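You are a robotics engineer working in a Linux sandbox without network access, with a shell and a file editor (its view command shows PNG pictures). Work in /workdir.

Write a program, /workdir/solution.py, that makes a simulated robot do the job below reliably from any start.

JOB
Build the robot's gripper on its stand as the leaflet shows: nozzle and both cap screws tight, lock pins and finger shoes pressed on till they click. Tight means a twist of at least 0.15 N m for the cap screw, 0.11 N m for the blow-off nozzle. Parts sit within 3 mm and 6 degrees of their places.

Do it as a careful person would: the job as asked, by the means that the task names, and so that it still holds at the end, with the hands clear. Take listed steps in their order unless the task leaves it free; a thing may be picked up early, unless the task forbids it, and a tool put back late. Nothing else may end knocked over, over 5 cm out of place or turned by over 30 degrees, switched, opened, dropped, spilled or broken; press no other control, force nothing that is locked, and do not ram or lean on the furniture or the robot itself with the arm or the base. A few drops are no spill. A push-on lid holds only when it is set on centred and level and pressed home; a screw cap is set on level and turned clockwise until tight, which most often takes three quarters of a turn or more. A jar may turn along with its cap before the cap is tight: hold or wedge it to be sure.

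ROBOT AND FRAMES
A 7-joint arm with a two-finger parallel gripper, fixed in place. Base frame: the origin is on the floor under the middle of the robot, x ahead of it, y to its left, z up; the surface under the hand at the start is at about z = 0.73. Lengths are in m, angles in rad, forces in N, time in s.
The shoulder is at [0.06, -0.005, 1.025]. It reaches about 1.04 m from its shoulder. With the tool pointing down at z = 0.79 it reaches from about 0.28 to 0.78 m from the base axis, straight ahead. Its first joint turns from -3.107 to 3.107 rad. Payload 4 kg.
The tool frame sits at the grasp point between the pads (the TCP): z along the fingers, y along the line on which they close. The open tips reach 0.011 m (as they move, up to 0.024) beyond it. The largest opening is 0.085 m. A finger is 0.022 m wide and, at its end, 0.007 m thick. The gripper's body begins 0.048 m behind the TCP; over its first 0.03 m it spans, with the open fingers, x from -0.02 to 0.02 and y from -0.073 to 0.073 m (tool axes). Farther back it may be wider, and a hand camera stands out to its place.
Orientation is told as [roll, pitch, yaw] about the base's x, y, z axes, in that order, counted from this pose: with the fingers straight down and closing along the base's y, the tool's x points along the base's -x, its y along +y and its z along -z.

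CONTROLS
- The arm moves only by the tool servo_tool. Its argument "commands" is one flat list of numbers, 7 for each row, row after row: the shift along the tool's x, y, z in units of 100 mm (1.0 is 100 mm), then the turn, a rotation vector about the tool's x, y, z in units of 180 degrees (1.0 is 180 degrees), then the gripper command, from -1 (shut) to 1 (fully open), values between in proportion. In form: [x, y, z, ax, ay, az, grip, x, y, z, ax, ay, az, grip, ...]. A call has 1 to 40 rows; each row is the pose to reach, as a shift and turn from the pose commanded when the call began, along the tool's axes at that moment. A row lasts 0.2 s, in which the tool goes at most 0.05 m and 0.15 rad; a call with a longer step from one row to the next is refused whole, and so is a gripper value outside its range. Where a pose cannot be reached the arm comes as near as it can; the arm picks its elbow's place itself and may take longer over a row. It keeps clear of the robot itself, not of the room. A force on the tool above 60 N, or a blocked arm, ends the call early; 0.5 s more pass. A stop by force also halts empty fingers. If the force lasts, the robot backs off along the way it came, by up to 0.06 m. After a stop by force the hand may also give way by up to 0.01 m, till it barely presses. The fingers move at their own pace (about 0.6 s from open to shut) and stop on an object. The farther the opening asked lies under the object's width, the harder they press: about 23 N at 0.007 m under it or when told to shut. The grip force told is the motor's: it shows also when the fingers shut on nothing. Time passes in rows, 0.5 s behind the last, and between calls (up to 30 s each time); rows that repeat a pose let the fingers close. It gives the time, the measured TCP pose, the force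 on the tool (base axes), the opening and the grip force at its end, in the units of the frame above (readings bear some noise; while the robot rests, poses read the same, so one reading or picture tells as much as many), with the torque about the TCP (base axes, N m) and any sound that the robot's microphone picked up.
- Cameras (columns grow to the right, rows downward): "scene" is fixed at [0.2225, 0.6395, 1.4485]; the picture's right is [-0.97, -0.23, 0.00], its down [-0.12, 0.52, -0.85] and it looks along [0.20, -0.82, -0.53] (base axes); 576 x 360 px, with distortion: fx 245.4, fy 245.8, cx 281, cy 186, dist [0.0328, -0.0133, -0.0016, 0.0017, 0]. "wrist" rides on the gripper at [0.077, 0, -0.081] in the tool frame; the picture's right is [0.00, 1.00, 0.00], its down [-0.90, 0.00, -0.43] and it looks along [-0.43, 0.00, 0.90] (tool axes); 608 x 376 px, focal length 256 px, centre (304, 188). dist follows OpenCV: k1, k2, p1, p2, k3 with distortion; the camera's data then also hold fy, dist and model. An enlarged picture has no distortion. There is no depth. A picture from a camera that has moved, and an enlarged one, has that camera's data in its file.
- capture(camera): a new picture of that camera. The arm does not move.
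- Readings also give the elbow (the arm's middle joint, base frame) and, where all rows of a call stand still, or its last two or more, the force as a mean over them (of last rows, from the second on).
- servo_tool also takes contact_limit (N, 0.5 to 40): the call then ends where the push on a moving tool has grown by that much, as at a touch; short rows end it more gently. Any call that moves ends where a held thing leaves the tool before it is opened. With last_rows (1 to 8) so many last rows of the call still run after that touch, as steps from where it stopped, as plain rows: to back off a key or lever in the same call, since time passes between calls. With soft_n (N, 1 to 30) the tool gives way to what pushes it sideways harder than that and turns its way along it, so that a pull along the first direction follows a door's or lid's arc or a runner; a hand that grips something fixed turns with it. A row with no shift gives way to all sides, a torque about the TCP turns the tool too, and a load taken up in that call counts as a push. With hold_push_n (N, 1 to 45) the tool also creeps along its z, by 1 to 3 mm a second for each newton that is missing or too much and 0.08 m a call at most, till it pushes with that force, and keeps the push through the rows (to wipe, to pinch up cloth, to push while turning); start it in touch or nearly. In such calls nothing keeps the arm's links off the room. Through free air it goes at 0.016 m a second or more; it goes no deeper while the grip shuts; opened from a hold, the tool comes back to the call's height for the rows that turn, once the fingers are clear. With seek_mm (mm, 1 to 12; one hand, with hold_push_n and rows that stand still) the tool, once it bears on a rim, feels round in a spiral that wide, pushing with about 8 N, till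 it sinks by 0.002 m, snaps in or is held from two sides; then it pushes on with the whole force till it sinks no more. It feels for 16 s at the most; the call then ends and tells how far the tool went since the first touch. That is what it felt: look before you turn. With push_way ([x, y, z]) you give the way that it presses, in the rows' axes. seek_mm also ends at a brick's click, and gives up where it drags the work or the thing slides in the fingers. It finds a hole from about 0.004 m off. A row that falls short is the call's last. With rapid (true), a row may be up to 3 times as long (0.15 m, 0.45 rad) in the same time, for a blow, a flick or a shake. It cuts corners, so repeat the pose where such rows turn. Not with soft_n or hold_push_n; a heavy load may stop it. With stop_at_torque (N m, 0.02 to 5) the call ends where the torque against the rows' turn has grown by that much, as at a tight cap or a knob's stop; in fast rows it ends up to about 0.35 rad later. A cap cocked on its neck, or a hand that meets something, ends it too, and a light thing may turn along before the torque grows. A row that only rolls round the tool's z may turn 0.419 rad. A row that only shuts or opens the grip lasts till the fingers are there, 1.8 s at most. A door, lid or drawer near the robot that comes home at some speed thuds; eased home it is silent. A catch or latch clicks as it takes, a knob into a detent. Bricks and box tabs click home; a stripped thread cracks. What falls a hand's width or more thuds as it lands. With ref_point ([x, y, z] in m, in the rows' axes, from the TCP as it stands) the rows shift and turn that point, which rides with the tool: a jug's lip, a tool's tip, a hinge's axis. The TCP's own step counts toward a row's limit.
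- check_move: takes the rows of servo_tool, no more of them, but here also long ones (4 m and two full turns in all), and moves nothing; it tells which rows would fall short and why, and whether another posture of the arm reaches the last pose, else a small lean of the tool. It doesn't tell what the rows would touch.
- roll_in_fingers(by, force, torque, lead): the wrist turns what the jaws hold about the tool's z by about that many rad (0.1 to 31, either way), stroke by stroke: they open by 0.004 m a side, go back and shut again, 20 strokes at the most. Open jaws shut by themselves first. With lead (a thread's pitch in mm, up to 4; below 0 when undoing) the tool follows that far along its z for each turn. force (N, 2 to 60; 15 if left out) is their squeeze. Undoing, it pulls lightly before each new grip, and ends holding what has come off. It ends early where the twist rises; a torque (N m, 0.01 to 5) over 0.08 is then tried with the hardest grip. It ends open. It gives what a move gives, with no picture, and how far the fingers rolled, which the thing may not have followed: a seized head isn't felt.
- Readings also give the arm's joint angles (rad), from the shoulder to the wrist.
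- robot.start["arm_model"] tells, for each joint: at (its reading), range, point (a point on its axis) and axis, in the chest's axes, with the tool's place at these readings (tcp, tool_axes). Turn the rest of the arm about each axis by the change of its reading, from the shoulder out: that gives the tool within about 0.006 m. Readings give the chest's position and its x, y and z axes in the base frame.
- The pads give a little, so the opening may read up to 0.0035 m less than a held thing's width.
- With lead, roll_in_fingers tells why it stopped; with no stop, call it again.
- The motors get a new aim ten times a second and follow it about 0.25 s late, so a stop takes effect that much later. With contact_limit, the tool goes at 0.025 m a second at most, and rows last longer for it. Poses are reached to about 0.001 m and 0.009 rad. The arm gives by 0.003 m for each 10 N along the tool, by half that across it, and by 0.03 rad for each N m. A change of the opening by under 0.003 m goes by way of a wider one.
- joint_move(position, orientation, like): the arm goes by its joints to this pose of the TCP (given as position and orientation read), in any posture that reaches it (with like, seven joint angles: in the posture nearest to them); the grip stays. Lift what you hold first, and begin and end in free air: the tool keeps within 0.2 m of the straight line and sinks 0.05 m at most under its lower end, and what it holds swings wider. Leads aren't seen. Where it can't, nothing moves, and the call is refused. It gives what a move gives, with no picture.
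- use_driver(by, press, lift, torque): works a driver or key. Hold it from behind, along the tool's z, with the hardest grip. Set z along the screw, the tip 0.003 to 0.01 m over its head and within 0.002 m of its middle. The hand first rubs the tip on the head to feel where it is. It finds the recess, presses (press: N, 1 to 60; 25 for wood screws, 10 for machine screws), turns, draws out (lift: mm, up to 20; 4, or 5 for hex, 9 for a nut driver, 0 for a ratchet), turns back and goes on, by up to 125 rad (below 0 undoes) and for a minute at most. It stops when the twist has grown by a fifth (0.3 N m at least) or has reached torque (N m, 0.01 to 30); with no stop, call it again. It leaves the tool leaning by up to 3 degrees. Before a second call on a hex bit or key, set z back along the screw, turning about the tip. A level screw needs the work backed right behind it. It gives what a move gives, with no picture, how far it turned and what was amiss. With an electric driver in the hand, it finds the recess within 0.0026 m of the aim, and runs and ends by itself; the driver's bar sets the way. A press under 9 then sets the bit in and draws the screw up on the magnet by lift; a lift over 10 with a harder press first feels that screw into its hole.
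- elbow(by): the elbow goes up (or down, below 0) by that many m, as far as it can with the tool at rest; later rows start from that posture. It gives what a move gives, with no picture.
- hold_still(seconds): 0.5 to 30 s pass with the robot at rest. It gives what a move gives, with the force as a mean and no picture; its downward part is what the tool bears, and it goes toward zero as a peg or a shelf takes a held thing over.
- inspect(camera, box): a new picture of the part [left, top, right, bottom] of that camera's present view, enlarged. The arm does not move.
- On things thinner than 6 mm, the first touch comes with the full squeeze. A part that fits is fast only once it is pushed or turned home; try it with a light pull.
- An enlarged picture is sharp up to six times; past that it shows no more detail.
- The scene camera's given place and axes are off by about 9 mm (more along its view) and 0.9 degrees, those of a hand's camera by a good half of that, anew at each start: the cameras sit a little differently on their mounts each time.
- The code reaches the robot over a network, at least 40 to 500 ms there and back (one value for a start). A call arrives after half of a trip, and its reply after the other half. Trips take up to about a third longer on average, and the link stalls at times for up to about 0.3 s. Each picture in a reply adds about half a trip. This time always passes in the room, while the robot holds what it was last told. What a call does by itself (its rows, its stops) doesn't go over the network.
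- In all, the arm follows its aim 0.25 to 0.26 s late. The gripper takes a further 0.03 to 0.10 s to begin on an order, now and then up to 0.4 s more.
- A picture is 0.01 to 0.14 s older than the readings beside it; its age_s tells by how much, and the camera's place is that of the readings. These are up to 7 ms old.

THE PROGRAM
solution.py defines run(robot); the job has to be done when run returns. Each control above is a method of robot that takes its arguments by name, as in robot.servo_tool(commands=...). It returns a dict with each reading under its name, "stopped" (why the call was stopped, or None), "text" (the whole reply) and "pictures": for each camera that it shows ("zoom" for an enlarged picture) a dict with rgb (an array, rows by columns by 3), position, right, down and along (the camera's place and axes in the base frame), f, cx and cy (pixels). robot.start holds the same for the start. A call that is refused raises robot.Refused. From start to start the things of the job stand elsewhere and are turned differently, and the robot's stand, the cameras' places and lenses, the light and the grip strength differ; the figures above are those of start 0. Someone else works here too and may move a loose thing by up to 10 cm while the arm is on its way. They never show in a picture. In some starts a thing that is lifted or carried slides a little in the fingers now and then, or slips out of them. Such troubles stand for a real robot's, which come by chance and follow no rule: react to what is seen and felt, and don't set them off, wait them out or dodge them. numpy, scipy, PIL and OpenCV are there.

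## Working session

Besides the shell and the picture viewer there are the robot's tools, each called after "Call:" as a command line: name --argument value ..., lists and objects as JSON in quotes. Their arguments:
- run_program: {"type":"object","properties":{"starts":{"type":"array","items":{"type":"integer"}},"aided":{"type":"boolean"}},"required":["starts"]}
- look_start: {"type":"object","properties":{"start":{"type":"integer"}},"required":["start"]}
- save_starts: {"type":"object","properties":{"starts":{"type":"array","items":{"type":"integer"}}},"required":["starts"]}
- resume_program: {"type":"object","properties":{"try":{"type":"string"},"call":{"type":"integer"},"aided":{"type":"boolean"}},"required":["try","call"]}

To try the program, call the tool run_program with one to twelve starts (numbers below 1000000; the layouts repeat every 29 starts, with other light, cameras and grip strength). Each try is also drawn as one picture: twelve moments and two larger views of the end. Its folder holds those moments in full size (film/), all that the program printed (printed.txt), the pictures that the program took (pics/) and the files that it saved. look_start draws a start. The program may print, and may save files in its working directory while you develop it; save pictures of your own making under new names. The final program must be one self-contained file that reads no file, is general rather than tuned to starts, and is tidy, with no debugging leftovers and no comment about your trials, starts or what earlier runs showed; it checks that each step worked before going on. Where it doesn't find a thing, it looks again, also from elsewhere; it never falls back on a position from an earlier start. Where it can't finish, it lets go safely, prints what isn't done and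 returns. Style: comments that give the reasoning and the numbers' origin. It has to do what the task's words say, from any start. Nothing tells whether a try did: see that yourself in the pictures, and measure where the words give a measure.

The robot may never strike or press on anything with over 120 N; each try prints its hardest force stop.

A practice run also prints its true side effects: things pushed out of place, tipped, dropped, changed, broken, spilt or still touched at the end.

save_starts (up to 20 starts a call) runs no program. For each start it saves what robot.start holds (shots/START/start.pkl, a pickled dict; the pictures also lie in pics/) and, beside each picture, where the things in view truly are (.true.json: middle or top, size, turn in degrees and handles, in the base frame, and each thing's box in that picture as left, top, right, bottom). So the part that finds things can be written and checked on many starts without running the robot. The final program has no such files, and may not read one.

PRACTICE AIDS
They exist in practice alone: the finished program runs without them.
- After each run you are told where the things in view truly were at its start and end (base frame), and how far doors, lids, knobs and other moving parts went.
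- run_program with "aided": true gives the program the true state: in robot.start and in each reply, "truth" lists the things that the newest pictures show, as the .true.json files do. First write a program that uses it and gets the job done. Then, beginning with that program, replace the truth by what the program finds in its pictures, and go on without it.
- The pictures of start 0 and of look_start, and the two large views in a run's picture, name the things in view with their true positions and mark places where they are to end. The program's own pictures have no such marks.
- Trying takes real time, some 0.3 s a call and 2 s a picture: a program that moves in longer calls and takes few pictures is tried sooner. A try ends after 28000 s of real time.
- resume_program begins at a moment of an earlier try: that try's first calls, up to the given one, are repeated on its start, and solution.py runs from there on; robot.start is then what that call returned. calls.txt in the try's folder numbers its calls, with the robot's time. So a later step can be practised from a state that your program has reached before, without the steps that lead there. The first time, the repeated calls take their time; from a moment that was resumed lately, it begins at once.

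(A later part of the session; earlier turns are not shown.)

```bash
cd /workdir; for d in $(ls -d runs/* | tail -4); do echo $d; cat $d/printed.txt; done; df -h /workdir | tail -1
```

```text
runs/014_start13
5.3 [-0.483, 0.387, -0.737, 1.306, 0.255, 1.539, -1.365]
7.8 [-0.841, -0.119, -0.726, 1.714, -0.131, 1.072, 0.14]
short cal (array([ 25.28, -46.35,  18.13]), array([149.6, 215.2, 291.3]))
short cal (array([ -86.02,   85.99, -301.56]), array([-179.5, -916. , -597.7]))
short cal (array([-123.89,  104.4 , -131.94]), array([-745.7, -949.1,  302.4]))
cal 24.5 23.693758726119995
short survey (array([-178.95, -370.88, -250.26]), array([-575.1, -711.3,  312.7]))
short survey (array([ -37.53, -229.46, -250.26]), array([-575.4, -711. ,  311.8]))
short survey (array([ 103.89,  -88.03, -250.26]), array([-575.4, -711. ,  311.8]))
short survey (array([ 245.31,   53.39, -250.26]), array([-575.4, -711. ,  311.8]))
short survey (array([ 385.94,  194.71, -249.26]), array([-575.1, -711.3,  312.7]))
short survey (array([ 251.93,  298.72, -238.76]), array([-544.9, -682.7,  306.4]))
short survey (array([ 109.81,  154.8 , -236.16]), array([-539. , -679.2,  296.5]))
short survey (array([ -31.61,   12.47, -235.96]), array([-539.3, -672.3,  299.5]))
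short survey (array([-171.94, -129.55, -235.16]), array([-539.3, -671.2,  299.9]))
short survey (array([-312.36, -270.97, -234.66]), array([-531. , -671.8,  304.1]))
short survey (array([-430.47, -150.96, -233.86]), array([-531.2, -671.7,  304.3]))
short survey (array([-286.54,  -10.34, -233.06]), array([-524.1, -672.1,  300.7]))
short survey (array([-139.52,  125.08, -224.86]), array([-498. , -651.7,  298.9]))
short survey (array([0.1 , 2.8 , 4.34]), array([-1.4,  1.1, -1.1]))
short survey (array([90.59, 67.13,  1.51]), array([56.7, 14.6, -4.1]))
short survey (array([  6.55, 110.36,  20.6 ]), array([243.9,  75.5, -23.3]))
short survey (array([-87.19,  16.89,   0.83]), array([22.4, 23.8, -8.2]))
short survey (array([-4.22,  2.19,  1.76]), array([-1.6, -3.1, -2.3]))
short survey (array([ 4.01, -3.65, -1.93]), array([ 0.4, -0.1, -3. ]))
end 50.3 63.48914384841919 [-0.546, 1.211, -1.717, 0.66, -1.232, -1.494, 2.234] 1797878377.8448944
runs/014_start21
4.4 [0.653, 0.408, 1.028, 1.342, -0.346, 1.578, -0.803]
6.9 [1.025, -0.194, 0.836, 1.758, 0.246, 1.08, -0.232]
short cal (array([ 4.63, -2.05,  2.56]), array([ 4.3, 31.2, 22.6]))
short cal (array([-157.18,   27.73, -299.96]), array([  226.3, -1084.6,  -580.6]))
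short cal (array([-198.78,   13.4 , -130.94]), array([ -267.8, -1337.8,   352.5]))
cal 25.7 25.04329776763916
short survey (array([  98.45, -361.4 , -249.26]), array([ -306.9, -1051.1,   300.8]))
short survey (array([  98.45, -161.4 , -249.26]), array([ -306.9, -1051.1,   300.8]))
short survey (array([  98.45,   38.6 , -249.26]), array([ -306.9, -1051.1,   300.8]))
short survey (array([  98.15,  237.9 , -248.26]), array([ -308. , -1051.5,   299.1]))
short survey (array([  97.75,  434.9 , -247.36]), array([ -304.9, -1043. ,   300.7]))
short survey (array([ -70.25,  424.1 , -242.66]), array([ -294.5, -1024.8,   298.8]))
short survey (array([ -69.05,  221.2 , -241.46]), array([ -294.5, -1024.8,   298.8]))
short survey (array([ -68.85,   20.4 , -241.66]), array([ -283.7, -1019.1,   294.4]))
short survey (array([ -68.05, -179.5 , -241.36]), array([ -283.7, -1019.1,   294.4]))
short survey (array([ -67.25, -378.7 , -241.06]), array([ -283.9, -1019.9,   294.6]))
short survey (array([-236.25, -377.7 , -240.16]), array([ -282.2, -1020.5,   293.5]))
short survey (array([-235.55, -177.9 , -241.06]), array([ -283.7, -1019.1,   294.4]))
short survey (array([-232.65,   21.  , -240.16]), array([ -276.1, -1011.1,   304.2]))
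short survey (array([-225.85,  213.3 , -234.36]), array([-264. , -988.7,  291.4]))
end 61.4 66.86617064476013 [0.553, 0.86, 0.548, 0.688, -0.318, 1.133, -0.239] 1797878380.9886575
runs/014_start28
6.2 [-0.007, 0.307, -0.007, 1.314, 0.003, 1.524, -1.145]
8.7 [-0.059, -0.098, -0.047, 1.735, -0.012, 1.059, 0.017]
cal 26.3 22.870969772338867
end 69.9 68.66402292251587 [0.616, 0.88, 0.567, 0.848, -0.339, 0.777, -0.276] 1797878382.785009
runs/014_start9
5.5 [-0.641, 0.993, -1.979, 1.304, 1.052, 2.049, 3.061]
short over (array([ 31.95,   2.3 , -42.76]), array([  518.8,   221.4, -2246.5]))
6.4 [-0.641, 0.991, -1.981, 1.311, 1.056, 2.047, 3.067]
short cal (array([-84.05, 121.9 , 155.64]), array([  517.8,   223.6, -2247. ]))
short cal (array([-99.15,  43.82, 253.08]), array([  840.4,  -320.1, -1314.1]))
short cal (array([ 4.33, -3.85,  1.26]), array([ 9.3, 33.1, 20.3]))
short cal (array([-158.18,   26.73, -299.46]), array([  224.6, -1086.2,  -587.7]))
short cal (array([-199.78,   13.  , -131.54]), array([ -271.9, -1338.4,   346.2]))
cal 20.9 22.020349740982056
short survey (array([  97.25, -362.  , -249.76]), array([ -309.9, -1051.6,   294.1]))
short survey (array([  97.25, -162.  , -249.76]), array([ -309.9, -1051.6,   294.1]))
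short survey (array([  97.35,   37.9 , -249.76]), array([ -309.9, -1051.6,   294.1]))
short survey (array([  97.15,  236.5 , -248.46]), array([ -302.9, -1047.9,   295.8]))
short survey (array([  97.05,  434.1 , -247.26]), array([ -303. , -1049.8,   292.2]))
short survey (array([ -72.55,  431.8 , -245.46]), array([ -296.8, -1044.7,   292. ]))
short survey (array([ -72.05,  231.1 , -244.56]), array([ -296.8, -1044.7,   292. ]))
short survey (array([ -72.05,   31.1 , -244.56]), array([ -296.8, -1044.7,   292. ]))
short survey (array([ -72.05, -168.8 , -244.56]), array([ -296.8, -1044.7,   292. ]))
short survey (array([ -72.05, -368.8 , -244.56]), array([ -296.8, -1044.7,   292. ]))
short survey (array([-242.05, -368.8 , -244.56]), array([ -296.8, -1044.7,   292. ]))
short survey (array([-242.05, -168.8 , -244.56]), array([ -296.8, -1044.7,   292. ]))
short survey (array([-241.05,   29.7 , -244.56]), array([ -297.9, -1044.4,   290.2]))
short survey (array([-240.65,  229.1 , -243.26]), array([ -296.8, -1044.7,   292. ]))
short survey (array([-180.65,  367.81, -221.45]), array([-182.3, -839.2,  311.3]))
end 54.4 65.05777788162231 [0.597, 0.881, 0.705, 0.695, -0.461, 1.148, -0.185] 1797878379.1786416
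/dev/vda        252G  1.7G   80G   3% /
```

```bash
cd /workdir; ls; ls dev runs
```

```text
dev
pics
runs
shots
solution.py
start0
dev:
base.py
cal0.py
d0.npy
m1.py
m2.py
meas.py
mont.py
show.py
stats.py
tile.py

runs:
002_start1
004_start0
005_start0
006_start0
007_start0
008_start0
009_start0
010_start0
011_start1
012_start1
013_start1
014_start13
014_start21
014_start28
014_start9
```

```bash
cd /workdir; cat dev/base.py; echo ------; cat dev/cal0.py
```

```text
import numpy as np, pickle, cv2
from scipy.spatial.transform import Rotation as Rot
R0 = np.diag([-1.0, 1.0, -1.0])
def rpy(o): return Rot.from_euler('xyz', o).as_matrix() @ R0
def to_rpy(R): return Rot.from_matrix(R @ R0).as_euler('xyz')
def rv(v): return cv2.Rodrigues(np.asarray(v,float))[0]
def lg(R): return Rot.from_matrix(R).as_rotvec()
def Rz(a): return rv([0,0,a])
class Kin:
    def __init__(s, start):
        m=start['arm_model']; s.o=np.array(start['chest position'])
        s.at=np.array(m['at']); s.lim=np.array(m['range']); s.pt=np.array(m['point'])+s.o; s.ax=np.array(m['axis'])
        s.ax/=np.linalg.norm(s.ax,axis=1)[:,None]
        s.tcp=np.array(m['tcp'])+s.o; s.R=np.array(m['tool_axes']).T
    def fk(s,q):
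        R=np.eye(3); t=np.zeros(3); P=[];A=[]
        for i in range(7):
            P.append(R@s.pt[i]+t); A.append(R@s.ax[i])
            Ri=rv(s.ax[i]*(q[i]-s.at[i])); t=t+R@(s.pt[i]-Ri@s.pt[i]); R=R@Ri
        return R@s.tcp+t, R@s.R, np.array(P), np.array(A)
    def ik(s,p,R,q0=None):
        az=np.arctan2(p[1],p[0]-0.06)
        q=np.array([az,0.6,0,1.3,0,1.2,(to_rpy(R)[2]-az)%(2*np.pi)-np.pi]) if q0 is None else np.array(q0)
        for i in range(60):
            c,C,P,A=s.fk(q)
            e=np.r_[p-c,0.3*lg(R@C.T),-0.002*q[2]]
            J=np.vstack([np.cross(A,c-P).T,0.3*A.T,0.002*np.eye(7)[2]])
            dq=np.linalg.solve(J.T@J+1e-6*np.eye(7),J.T@e); dq*=min(1,0.3/(np.abs(dq).max()+1e-9))
            q=np.clip(q+dq,s.lim[:,0]+0.03,s.lim[:,1]-0.03)
            if np.abs(dq).max()<1e-4: break
        return q,np.linalg.norm(e[:6])
class Arm:
    def __init__(s, robot):
        s.r = robot; s.g = 1.0; s.take(robot.start); s.sync(); s.k=Kin(robot.start if 'arm_model' in robot.start else AM)
    def take(s, r):
        s.last = r; s.mp = np.array(r['position']); s.mR = rpy(r['orientation']); return r
    def sync(s): s.p=s.mp.copy(); s.R=s.mR.copy()
    def rows(s, p, R, g, step=0.04, astep=0.14, hold=0):
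        d = s.R.T @ (np.asarray(p) - s.p); v = lg(s.R.T @ R)
        n = max(1, int(np.ceil(max(np.linalg.norm(d)/step, np.linalg.norm(v)/astep))))
        rows = [list(d*k/n*10)+list(v*k/n/np.pi)+[g] for k in range(1, n+1)]
        return rows + [rows[-1]]*hold
    def move(s, p, R=None, g=None, step=0.04, hold=0, **kw):
        R = s.R if R is None else R; g = s.g if g is None else g
        rows = s.rows(p, R, g, step, hold=hold)
        r = s.r.servo_tool(commands=[float(x) for row in rows for x in row], **kw)
        p0=s.p; s.g = g; s.take(r); s.p=np.array(p,float); s.R=R
        if r['stopped'] and "row's line" in r['stopped']:
            d=(s.p-p0)/np.linalg.norm(s.p-p0); s.p=p0+d*((s.mp-p0)@d); return r
        s.err = (np.round((s.mp-p)*1000,2), np.round(lg(s.mR@R.T)*1000,1))
        if r['stopped'] or np.abs(s.err[0]).max()>4 or np.abs(s.err[1]).max()>30: s.sync()
        return r
    def jump(s,p,R):
        q,e=s.k.ik(np.asarray(p),R)
        r=s.r.joint_move(position=[float(x) for x in p],orientation=[float(x) for x in to_rpy(R)],like=[float(x) for x in q])
        s.take(r); s.p=np.array(p,float); s.R=R; s.q=q
        s.err = (np.round((s.mp-p)*1000,2), np.round(lg(s.mR@R.T)*1000,1))
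        return r
CP = np.array([0.077,0,-0.081]); CA=np.array([-0.4303,0,0.9027]); CR=np.array([0,1.0,0]); CD=np.cross(CA,CR)
def view(a, robot, P, yaw, pitch, dist, size, full=False):
    R = Rz(yaw) @ rpy([0,pitch,0])
    p = np.asarray(P) - R@CA*dist - R@CP
    if np.linalg.norm(p-a.p)>0.06 or np.linalg.norm(lg(R@a.R.T))>0.3:
        a.move([a.p[0],a.p[1],max(a.p[2],0.93)]); a.jump([p[0],p[1],max(p[2],0.93)],R)
    r=a.move(p,R,hold=2)
    if np.abs(a.err[0]).max()>3: print('short',a.err,r['stopped'],r['text'])
    w = size/dist*256.5/2; w=max(w,304/6); h=w*376/608
    if full: robot.capture(camera='wrist')
    return robot.inspect(camera='wrist', box=[int(304-w),int(188-h),int(304+w),int(188+h)])
def tip(w): return 0.011-0.044+np.sqrt(0.0575**2-(0.037-(0.0854-w)/2)**2)
def G(w): return float(np.clip(w/0.085*2-1,-1,1))
def brief(r):
    keep=[l for l in r['text'].split('\n') if not l.startswith(('joint','elbow','chest','orientation'))]
    return ' | '.join(keep).replace('contact_force','F').replace('wrist_torque','T').replace('gripper_width','w').replace('position','p').replace("the force on the tool changed by as much as was asked; the commanded pose now lies on the row's line, as far along as the tool got",'CL')
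AM={'arm_model': {'at': [-0.03473, 0.22585, 0.4564, 1.50482, -0.09966, 1.43379, -2.64766], 'range': [[-3.05433, 3.05433], [-2.19911, 2.19911], [-3.05433, 3.05433], [0.03491, 2.53073], [-3.05433, 3.05433], [-2.04204, 2.04204], [-3.05433, 3.05433]], 'point': [[0.06, 0.0, -0.1284], [0.0598, -0.0054, 0.0], [0.1067, -0.0134, 0.205], [0.1567, -0.0094, 0.4095], [0.3413, -0.1018, 0.3804], [0.4338, -0.1515, 0.366], [0.4339, -0.1513, 0.1985]], 'axis': [[0.0, 0.0, 1.0], [0.0347, 0.9994, 0.0], [-0.2237, 0.0078, -0.9746], [0.4604, 0.8822, -0.0986], [-0.8719, 0.4703, 0.1363], [0.4747, 0.8801, -0.0001], [-0.0002, 0.0002, 1.0]], 'slides': [False, False, False, False, False, False, False], 'tcp': [0.4339, -0.1514, 0.0565], 'tool_axes': [[-1.0, 0.0007, -0.0002], [0.0007, 1.0, -0.0002], [0.0002, -0.0002, -1.0]]}, 'chest position': [0.0001, -0.0002, 1.0248]}
------
import pickle,numpy as np,cv2,sys
from scipy.optimize import least_squares
sys.path.insert(0,'dev')
from base import *
from PIL import Image
class Cam:
    def __init__(s,p,d=np.zeros(6)):
        s.rgb=p['rgb']; s.f=p['f']; s.c0=np.array([p['cx']-.5,p['cy']-.5])
        U,_,V=np.linalg.svd(np.array([p['right'],p['down'],p['along']]).T); R=U@V
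        s.o=np.array(p['position'])+R@d[:3]; s.R=R@rv(d[3:])
    def px(s,P):
        q=(np.asarray(P)-s.o)@s.R; return s.c0+s.f*q[...,:2]/q[...,2:]
    def at(s,uv,z):
        uv=np.asarray(uv,float); d=np.concatenate([(uv-s.c0)/s.f,np.ones(uv.shape[:-1]+(1,))],-1)@s.R.T
        return s.o+d*((z-s.o[2])/d[...,2:])
def rings(rgb):
    g=cv2.cvtColor(rgb,cv2.COLOR_RGB2GRAY).astype(np.float32)
    bg=cv2.medianBlur(g.astype(np.uint8),51).astype(np.float32)
    m=((g<0.72*bg)&(bg>90)).astype(np.uint8)
    n,L,st,ce=cv2.connectedComponentsWithStats(m); out=[]
    for i in range(1,n):
        x,y,w,h,a=st[i]
        if 7<w<28 and 6<h<28 and L[int(round(ce[i][1])),int(round(ce[i][0]))]!=i and a>18:
            W=np.clip(bg-g,0,None)*cv2.dilate((L==i).astype(np.uint8),np.ones((3,3)))
            yy,xx=np.nonzero(W); out.append([np.average(xx,weights=W[yy,xx]),np.average(yy,weights=W[yy,xx])])
    return np.array(out)
if __name__=='__main__':
    D=pickle.load(open('runs/009_start0/D.pkl','rb'))
    obs=[(p,rings(p['rgb'])) for p in D['stand']+pickle.load(open('runs/010_start0/D.pkl','rb'))['stand']]
    ang=np.radians([0,30,-30,180,150,210]); 
    def pts(x): return np.c_[x[6]+x[9]*np.cos(ang+x[10]),x[7]+x[9]*np.sin(ang+x[10]),np.full(6,x[8])]
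    x=np.r_[np.zeros(6),0.615,-0.004,0.768,0.035,0]
    M=[]
    for p,u in obs:
        q=Cam(p).px(pts(x)); best=None
        for a in u:
            for b in q:
                d=np.linalg.norm(u[None]-(q+a-b)[:,None],axis=2); sc=np.minimum(d.min(1),15).sum()
                if best is None or sc<best[0]: best=(sc,u[d.argmin(1)])
        print(best[0]); M.append(best[1])
    def res(x): return np.concatenate([(Cam(p,x[:6]).px(pts(x))-u).ravel() for (p,_),u in zip(obs,M)])
    s=least_squares(res,x,x_scale=0.001); np.set_printoptions(suppress=True); print((s.x*1000).round(2),s.fun.std(),(np.sqrt(np.diag(np.linalg.inv(s.jac.T@s.jac)))*s.fun.std()*1000).round(2)); print(s.fun.reshape(-1,6,2).mean(1).round(2))
    np.save('dev/d0.npy',s.x[:6])
```

```bash
cd /workdir; cat solution.py | tail -90; echo -----; cat dev/stats.py; cat dev/show.py dev/tile.py dev/meas.py; ls runs/014_start28 runs/014_start28/pics | head -60
```

```text
        q=np.array([az,0.6,0,1.3,0,1.2,(to_rpy(R)[2]-az)%(2*np.pi)-np.pi]) if q0 is None else np.array(q0)
        for i in range(60):
            c,C,P,A=s.fk(q)
            e=np.r_[p-c,0.3*lg(R@C.T),-0.002*q[2]]
            J=np.vstack([np.cross(A,c-P).T,0.3*A.T,0.002*np.eye(7)[2]])
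            dq=np.linalg.solve(J.T@J+1e-6*np.eye(7),J.T@e); dq*=min(1,0.3/(np.abs(dq).max()+1e-9))
            q=np.clip(q+dq,s.lim[:,0]+0.03,s.lim[:,1]-0.03)
            if np.abs(dq).max()<1e-4: break
        return q,np.linalg.norm(e[:6])
class Arm:
    def __init__(s, robot):
        s.r = robot; s.g = 1.0; s.take(robot.start); s.sync(); s.k=Kin(robot.start if 'arm_model' in robot.start else AM)
    def take(s, r):
        s.last = r; s.mp = np.array(r['position']); s.mR = rpy(r['orientation']); return r
    def sync(s): s.p=s.mp.copy(); s.R=s.mR.copy()
    def rows(s, p, R, g, step=0.04, astep=0.14, hold=0):
        d = s.R.T @ (np.asarray(p) - s.p); v = lg(s.R.T @ R)
        n = max(1, int(np.ceil(max(np.linalg.norm(d)/step, np.linalg.norm(v)/astep))))
        rows = [list(d*k/n*10)+list(v*k/n/np.pi)+[g] for k in range(1, n+1)]
        return rows + [rows[-1]]*hold
    def move(s, p, R=None, g=None, step=0.04, hold=0, **kw):
        R = s.R if R is None else R; g = s.g if g is None else g
        rows = s.rows(p, R, g, step, hold=hold)
        r = s.r.servo_tool(commands=[float(x) for row in rows for x in row], **kw)
        p0=s.p; s.g = g; s.take(r); s.p=np.array(p,float); s.R=R
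        if r['stopped'] and "row's line" in r['stopped']:
            d=(s.p-p0)/np.linalg.norm(s.p-p0); s.p=p0+d*((s.mp-p0)@d); return r
        s.err = (np.round((s.mp-p)*1000,2), np.round(lg(s.mR@R.T)*1000,1))
        if r['stopped'] or np.abs(s.err[0]).max()>4 or np.abs(s.err[1]).max()>30: s.sync()
        return r
    def jump(s,p,R):
        q,e=s.k.ik(np.asarray(p),R)
        r=s.r.joint_move(position=[float(x) for x in p],orientation=[float(x) for x in to_rpy(R)],like=[float(x) for x in q])
        s.take(r); s.p=np.array(p,float); s.R=R; s.q=q
        s.err = (np.round((s.mp-p)*1000,2), np.round(lg(s.mR@R.T)*1000,1))
        return r
CP = np.array([0.077,0,-0.081]); CA=np.array([-0.4303,0,0.9027]); CR=np.array([0,1.0,0]); CD=np.cross(CA,CR)
def view(a, robot, P, yaw, pitch, dist, size, full=False):
    R = Rz(yaw) @ rpy([0,pitch,0])
    p = np.asarray(P) - R@CA*dist - R@CP
    if np.linalg.norm(p-a.p)>0.06 or np.linalg.norm(lg(R@a.R.T))>0.3:
        a.move([a.p[0],a.p[1],max(a.p[2],0.93)]); a.jump([p[0],p[1],max(p[2],0.93)],R)
    r=a.move(p,R,hold=2)
    if np.abs(a.err[0]).max()>3: print('short',a.err,r['stopped'],r['text'])
    w = size/dist*256.5/2; w=max(w,304/6); h=w*376/608
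    if full: robot.capture(camera='wrist')
    return robot.inspect(camera='wrist', box=[int(304-w),int(188-h),int(304+w),int(188+h)])
def tip(w): return 0.011-0.044+np.sqrt(0.0575**2-(0.037-(0.0854-w)/2)**2)
def G(w): return float(np.clip(w/0.085*2-1,-1,1))
def brief(r):
    keep=[l for l in r['text'].split('\n') if not l.startswith(('joint','elbow','chest','orientation'))]
    return ' | '.join(keep).replace('contact_force','F').replace('wrist_torque','T').replace('gripper_width','w').replace('position','p').replace("the force on the tool changed by as much as was asked; the commanded pose now lies on the row's line, as far along as the tool got",'CL')
AM={'arm_model': {'at': [-0.03473, 0.22585, 0.4564, 1.50482, -0.09966, 1.43379, -2.64766], 'range': [[-3.05433, 3.05433], [-2.19911, 2.19911], [-3.05433, 3.05433], [0.03491, 2.53073], [-3.05433, 3.05433], [-2.04204, 2.04204], [-3.05433, 3.05433]], 'point': [[0.06, 0.0, -0.1284], [0.0598, -0.0054, 0.0], [0.1067, -0.0134, 0.205], [0.1567, -0.0094, 0.4095], [0.3413, -0.1018, 0.3804], [0.4338, -0.1515, 0.366], [0.4339, -0.1513, 0.1985]], 'axis': [[0.0, 0.0, 1.0], [0.0347, 0.9994, 0.0], [-0.2237, 0.0078, -0.9746], [0.4604, 0.8822, -0.0986], [-0.8719, 0.4703, 0.1363], [0.4747, 0.8801, -0.0001], [-0.0002, 0.0002, 1.0]], 'slides': [False, False, False, False, False, False, False], 'tcp': [0.4339, -0.1514, 0.0565], 'tool_axes': [[-1.0, 0.0007, -0.0002], [0.0007, 1.0, -0.0002], [0.0002, -0.0002, -1.0]]}, 'chest position': [0.0001, -0.0002, 1.0248]}
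import time
pi=np.pi
def frame(along, up):
    """tool rotation with camera looking along, picture-up towards up"""
    along=along/np.linalg.norm(along); down=-(up-along*(up@along)); down/=np.linalg.norm(down)
    return np.array([np.cross(down,along),down,along]).T@np.array([CR,CD,CA])
def run(robot):
    t0=time.time()
    a = Arm(robot); T=robot.start['truth']; D={}; truth={}
    nz=[t for t in T if 'nozzle' in t['name']][0]; SR=Rz(np.radians(nz['yaw'])); S=np.array(nz['centre'][:2]+[0.73])+SR@[0.1738,-0.0372,0]
    def look(P,dist,size,name,up=None,lean=None,full=False):
        P=np.asarray(P,float); rad=np.r_[P[:2]-[0.06,0],0]; rad/=np.linalg.norm(rad); up=rad if up is None else up
        for tilt in np.arange(0,1.2,0.1):
            al=np.array([0,0,-1.])+np.tan(tilt)*rad+(0 if lean is None else lean); R=frame(al,up); p=P-R@CA*dist-R@CP
            q,e=a.k.ik(p,R)
            if e<0.001 and q[3]>0.35: break
        r=a.move(p,R,step=0.048)
        if np.abs(a.err[0]).max()>4: print('short',name,a.err)
        w=size/dist*256.5/2; h=w*376/608
        r=robot.capture(camera='wrist') if full else robot.inspect(camera='wrist', box=[int(304-w),int(188-h),int(304+w),int(188+h)])
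        pic=r['pictures']['wrist' if full else 'zoom']; D.setdefault(name,[]).append(dict(pic,tcp=a.mp,R=a.mR,truth=r['truth'],time=a.last['time']))
    a.move([0.5,0,1.1],rpy([0,0,0.6]),step=0.048); r=a.move(a.p,rpy([0,0,2.0])); print(r['time'],r['joint angles'])
    look([0.5,0,0.73],0.52,1,'over',full=True); print(a.last['time'],a.last['joint angles'])
    X,Y=SR[:,0],SR[:,1]; F=S+[0,0,0.04]
    look(S+X*0.015+[0,0,0.02],0.3,0.26,'cal',up=Y)
    look(F,0.2,0.14,'cal',up=Y+X*1.5,lean=0.45*X)
    look(F,0.2,0.14,'cal',up=Y-X*1.5,lean=-0.45*X)
    look(S+X*0.015+[0,0,0.02],0.3,0.26,'cal',up=Y,lean=0.5*Y)
    look(F,0.45,0.2,'cal',up=Y-X*1.5)
    look(S+X*0.015+[0,0,0.02],0.3,0.26,'cal',up=Y,lean=-0.3*Y)
    print('cal',a.last['time'],time.time()-t0)
    for j,y in enumerate((-0.24,-0.07,0.10,0.25)):
        for x in (-0.36,-0.16,0.04,0.24,0.44)[::1 if j%2==0 else -1]:
            look(S+X*x+Y*y,0.44,0.42,'survey',up=Y)
    print('end',a.last['time'],time.time()-t0,a.last['joint angles'],time.time())
    D['S']=(S,SR)
    pickle.dump(D,open('D.pkl','wb'))
-----
import json,collections
allk=set()
for s in range(29):
    T={}
    for c in ('scene','wrist'):
        for t in json.load(open(f'shots/{s}/pics/000_{c}.true.json'))['things']:
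            T[(t['name'],tuple(t['centre']))]=t; allk|=set(t)
    print('start',s,len(T))
    L=sorted(T.values(),key=lambda t:t['name'])
    print('  '+'; '.join(f"{t['name'].split()[-1]} {t['centre'][0]*1000:.0f},{t['centre'][1]*1000:.0f},{t['centre'][2]*1000:.0f} y{t['yaw']:.0f}"+(f" TILT{t['tilt']}" if t['tilt'] else '') for t in L))
print(allk)
import pickle,sys,numpy as np,cv2
from PIL import Image
D=pickle.load(open(sys.argv[1],'rb'))
ims=[]
for k in sys.argv[3:]:
    n,_,idx=k.partition(':')
    for i,p in enumerate(D[n]):
        if idx and str(i) not in idx.split(','): continue
        im=np.zeros((376,608,3),np.uint8); q=p['rgb'][:376,:608]; im[:q.shape[0],:q.shape[1]]=q; cv2.putText(im,f'{n}{i}',(4,14),0,0.5,(255,0,255),1); ims.append(im)
if len(ims)%2: ims.append(ims[0]*0)
Image.fromarray(np.vstack([np.hstack(ims[i:i+2]) for i in range(0,len(ims),2)])).save(sys.argv[2])
import sys,numpy as np
from PIL import Image, ImageDraw
import argparse,os
ap=argparse.ArgumentParser();ap.add_argument('out');ap.add_argument('files',nargs='+');ap.add_argument('-c',type=int,default=2);ap.add_argument('-r',action='store_true');ap.add_argument('-s',type=float,default=1)
a=ap.parse_args()
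ims=[Image.open(f).convert('RGB') for f in a.files]
if a.r: ims=[i.rotate(180) for i in ims]
ims=[i.resize((int(i.width*a.s),int(i.height*a.s)),Image.LANCZOS) for i in ims]
w=max(i.width for i in ims);h=max(i.height for i in ims)
n=len(ims);rows=(n+a.c-1)//a.c
o=Image.new('RGB',(w*a.c,h*rows))
for k,i in enumerate(ims):
    ImageDraw.Draw(i).text((3,3),os.path.basename(a.files[k]),fill=(255,0,255))
    o.paste(i,((k%a.c)*w,(k//a.c)*h))
o.save(a.out)
import sys,os; os.chdir("/workdir"); sys.path.insert(0,"/workdir/dev")
from cal0 import *
np.set_printoptions(suppress=True,precision=1,linewidth=150)
d0=np.load('dev/d0.npy')
A=pickle.load(open('runs/009_start0/D.pkl','rb')); B=pickle.load(open('runs/010_start0/D.pkl','rb'))
def ortho(p,org,yaw,z,xr,yr,s=5,d=d0,vert=False):
    c=Cam(p,d); X,Y=np.meshgrid(np.arange(xr[0],xr[1],1/s),np.arange(yr[1],yr[0],-1/s))
    L=np.stack([X,np.full_like(X,z),Y],-1) if vert else np.stack([X,Y,np.full_like(X,z)],-1)
    uv=c.px(L/1000@Rz(np.radians(yaw)).T+np.array([org[0],org[1],0.73])).astype(np.float32)
    im=cv2.remap(((c.rgb/255)**0.6*255).astype(np.uint8),uv[...,0],uv[...,1],cv2.INTER_CUBIC)
    o=im.copy()
    for x in range(-200,200,10):
        u=int((x-xr[0])*s); cv2.line(o,(u,0),(u,2000),(255,0,0),1); cv2.putText(im,str(x),(u+1,10),0,0.35,(255,255,0)); cv2.putText(o,str(x),(u+1,10),0,0.35,(255,255,0))
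        v=int((yr[1]-x)*s); cv2.line(o,(0,v),(3000,v),(255,0,0),1); cv2.putText(im,str(x),(1,v-1),0,0.35,(255,255,0)); cv2.putText(o,str(x),(1,v-1),0,0.35,(255,255,0))
    return (im*0.65+o*0.35).astype(np.uint8)
def save(ims,f='pics/a.png'):
    w=max(i.shape[1] for i in ims); Image.fromarray(np.vstack([np.pad(i,((0,4),(0,w-i.shape[1]),(0,0))) for i in ims])).save(f)
def tri(obs,org=(0,0),yaw=0,d=d0):
    M=np.zeros((3,3));b=np.zeros(3)
    for p,uv in obs:
        c=Cam(p,d); v=c.at(uv,0.73)-c.o; v/=np.linalg.norm(v); Q=np.eye(3)-np.outer(v,v); M+=Q; b+=Q@c.o
    P=np.linalg.solve(M,b)
    return (P-[org[0],org[1],0.73])@Rz(np.radians(yaw))*1000, np.array([np.linalg.norm(Cam(p,d).px(P)-uv) for p,uv in obs])
runs/014_start28:
D.pkl
calls.txt
film
film.png
pics
printed.txt
solution.py

runs/014_start28/pics:
000_scene.json
000_scene.png
000_wrist.json
000_wrist.png
005_wrist.json
005_wrist.png
007_zoom.json
007_zoom.png
010_zoom.json
010_zoom.png
012_zoom.json
012_zoom.png
015_zoom.json
015_zoom.png
017_zoom.json
017_zoom.png
020_zoom.json
020_zoom.png
022_zoom.json
022_zoom.png
025_zoom.json
025_zoom.png
027_zoom.json
027_zoom.png
029_zoom.json
029_zoom.png
032_zoom.json
032_zoom.png
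034_zoom.json
034_zoom.png
036_zoom.json
036_zoom.png
039_zoom.json
039_zoom.png
041_zoom.json
041_zoom.png
043_zoom.json
043_zoom.png
046_zoom.json
046_zoom.png
048_zoom.json
048_zoom.png
051_zoom.json
051_zoom.png
053_zoom.json
053_zoom.png
055_zoom.json
055_zoom.png
058_zoom.json
058_zoom.png
```

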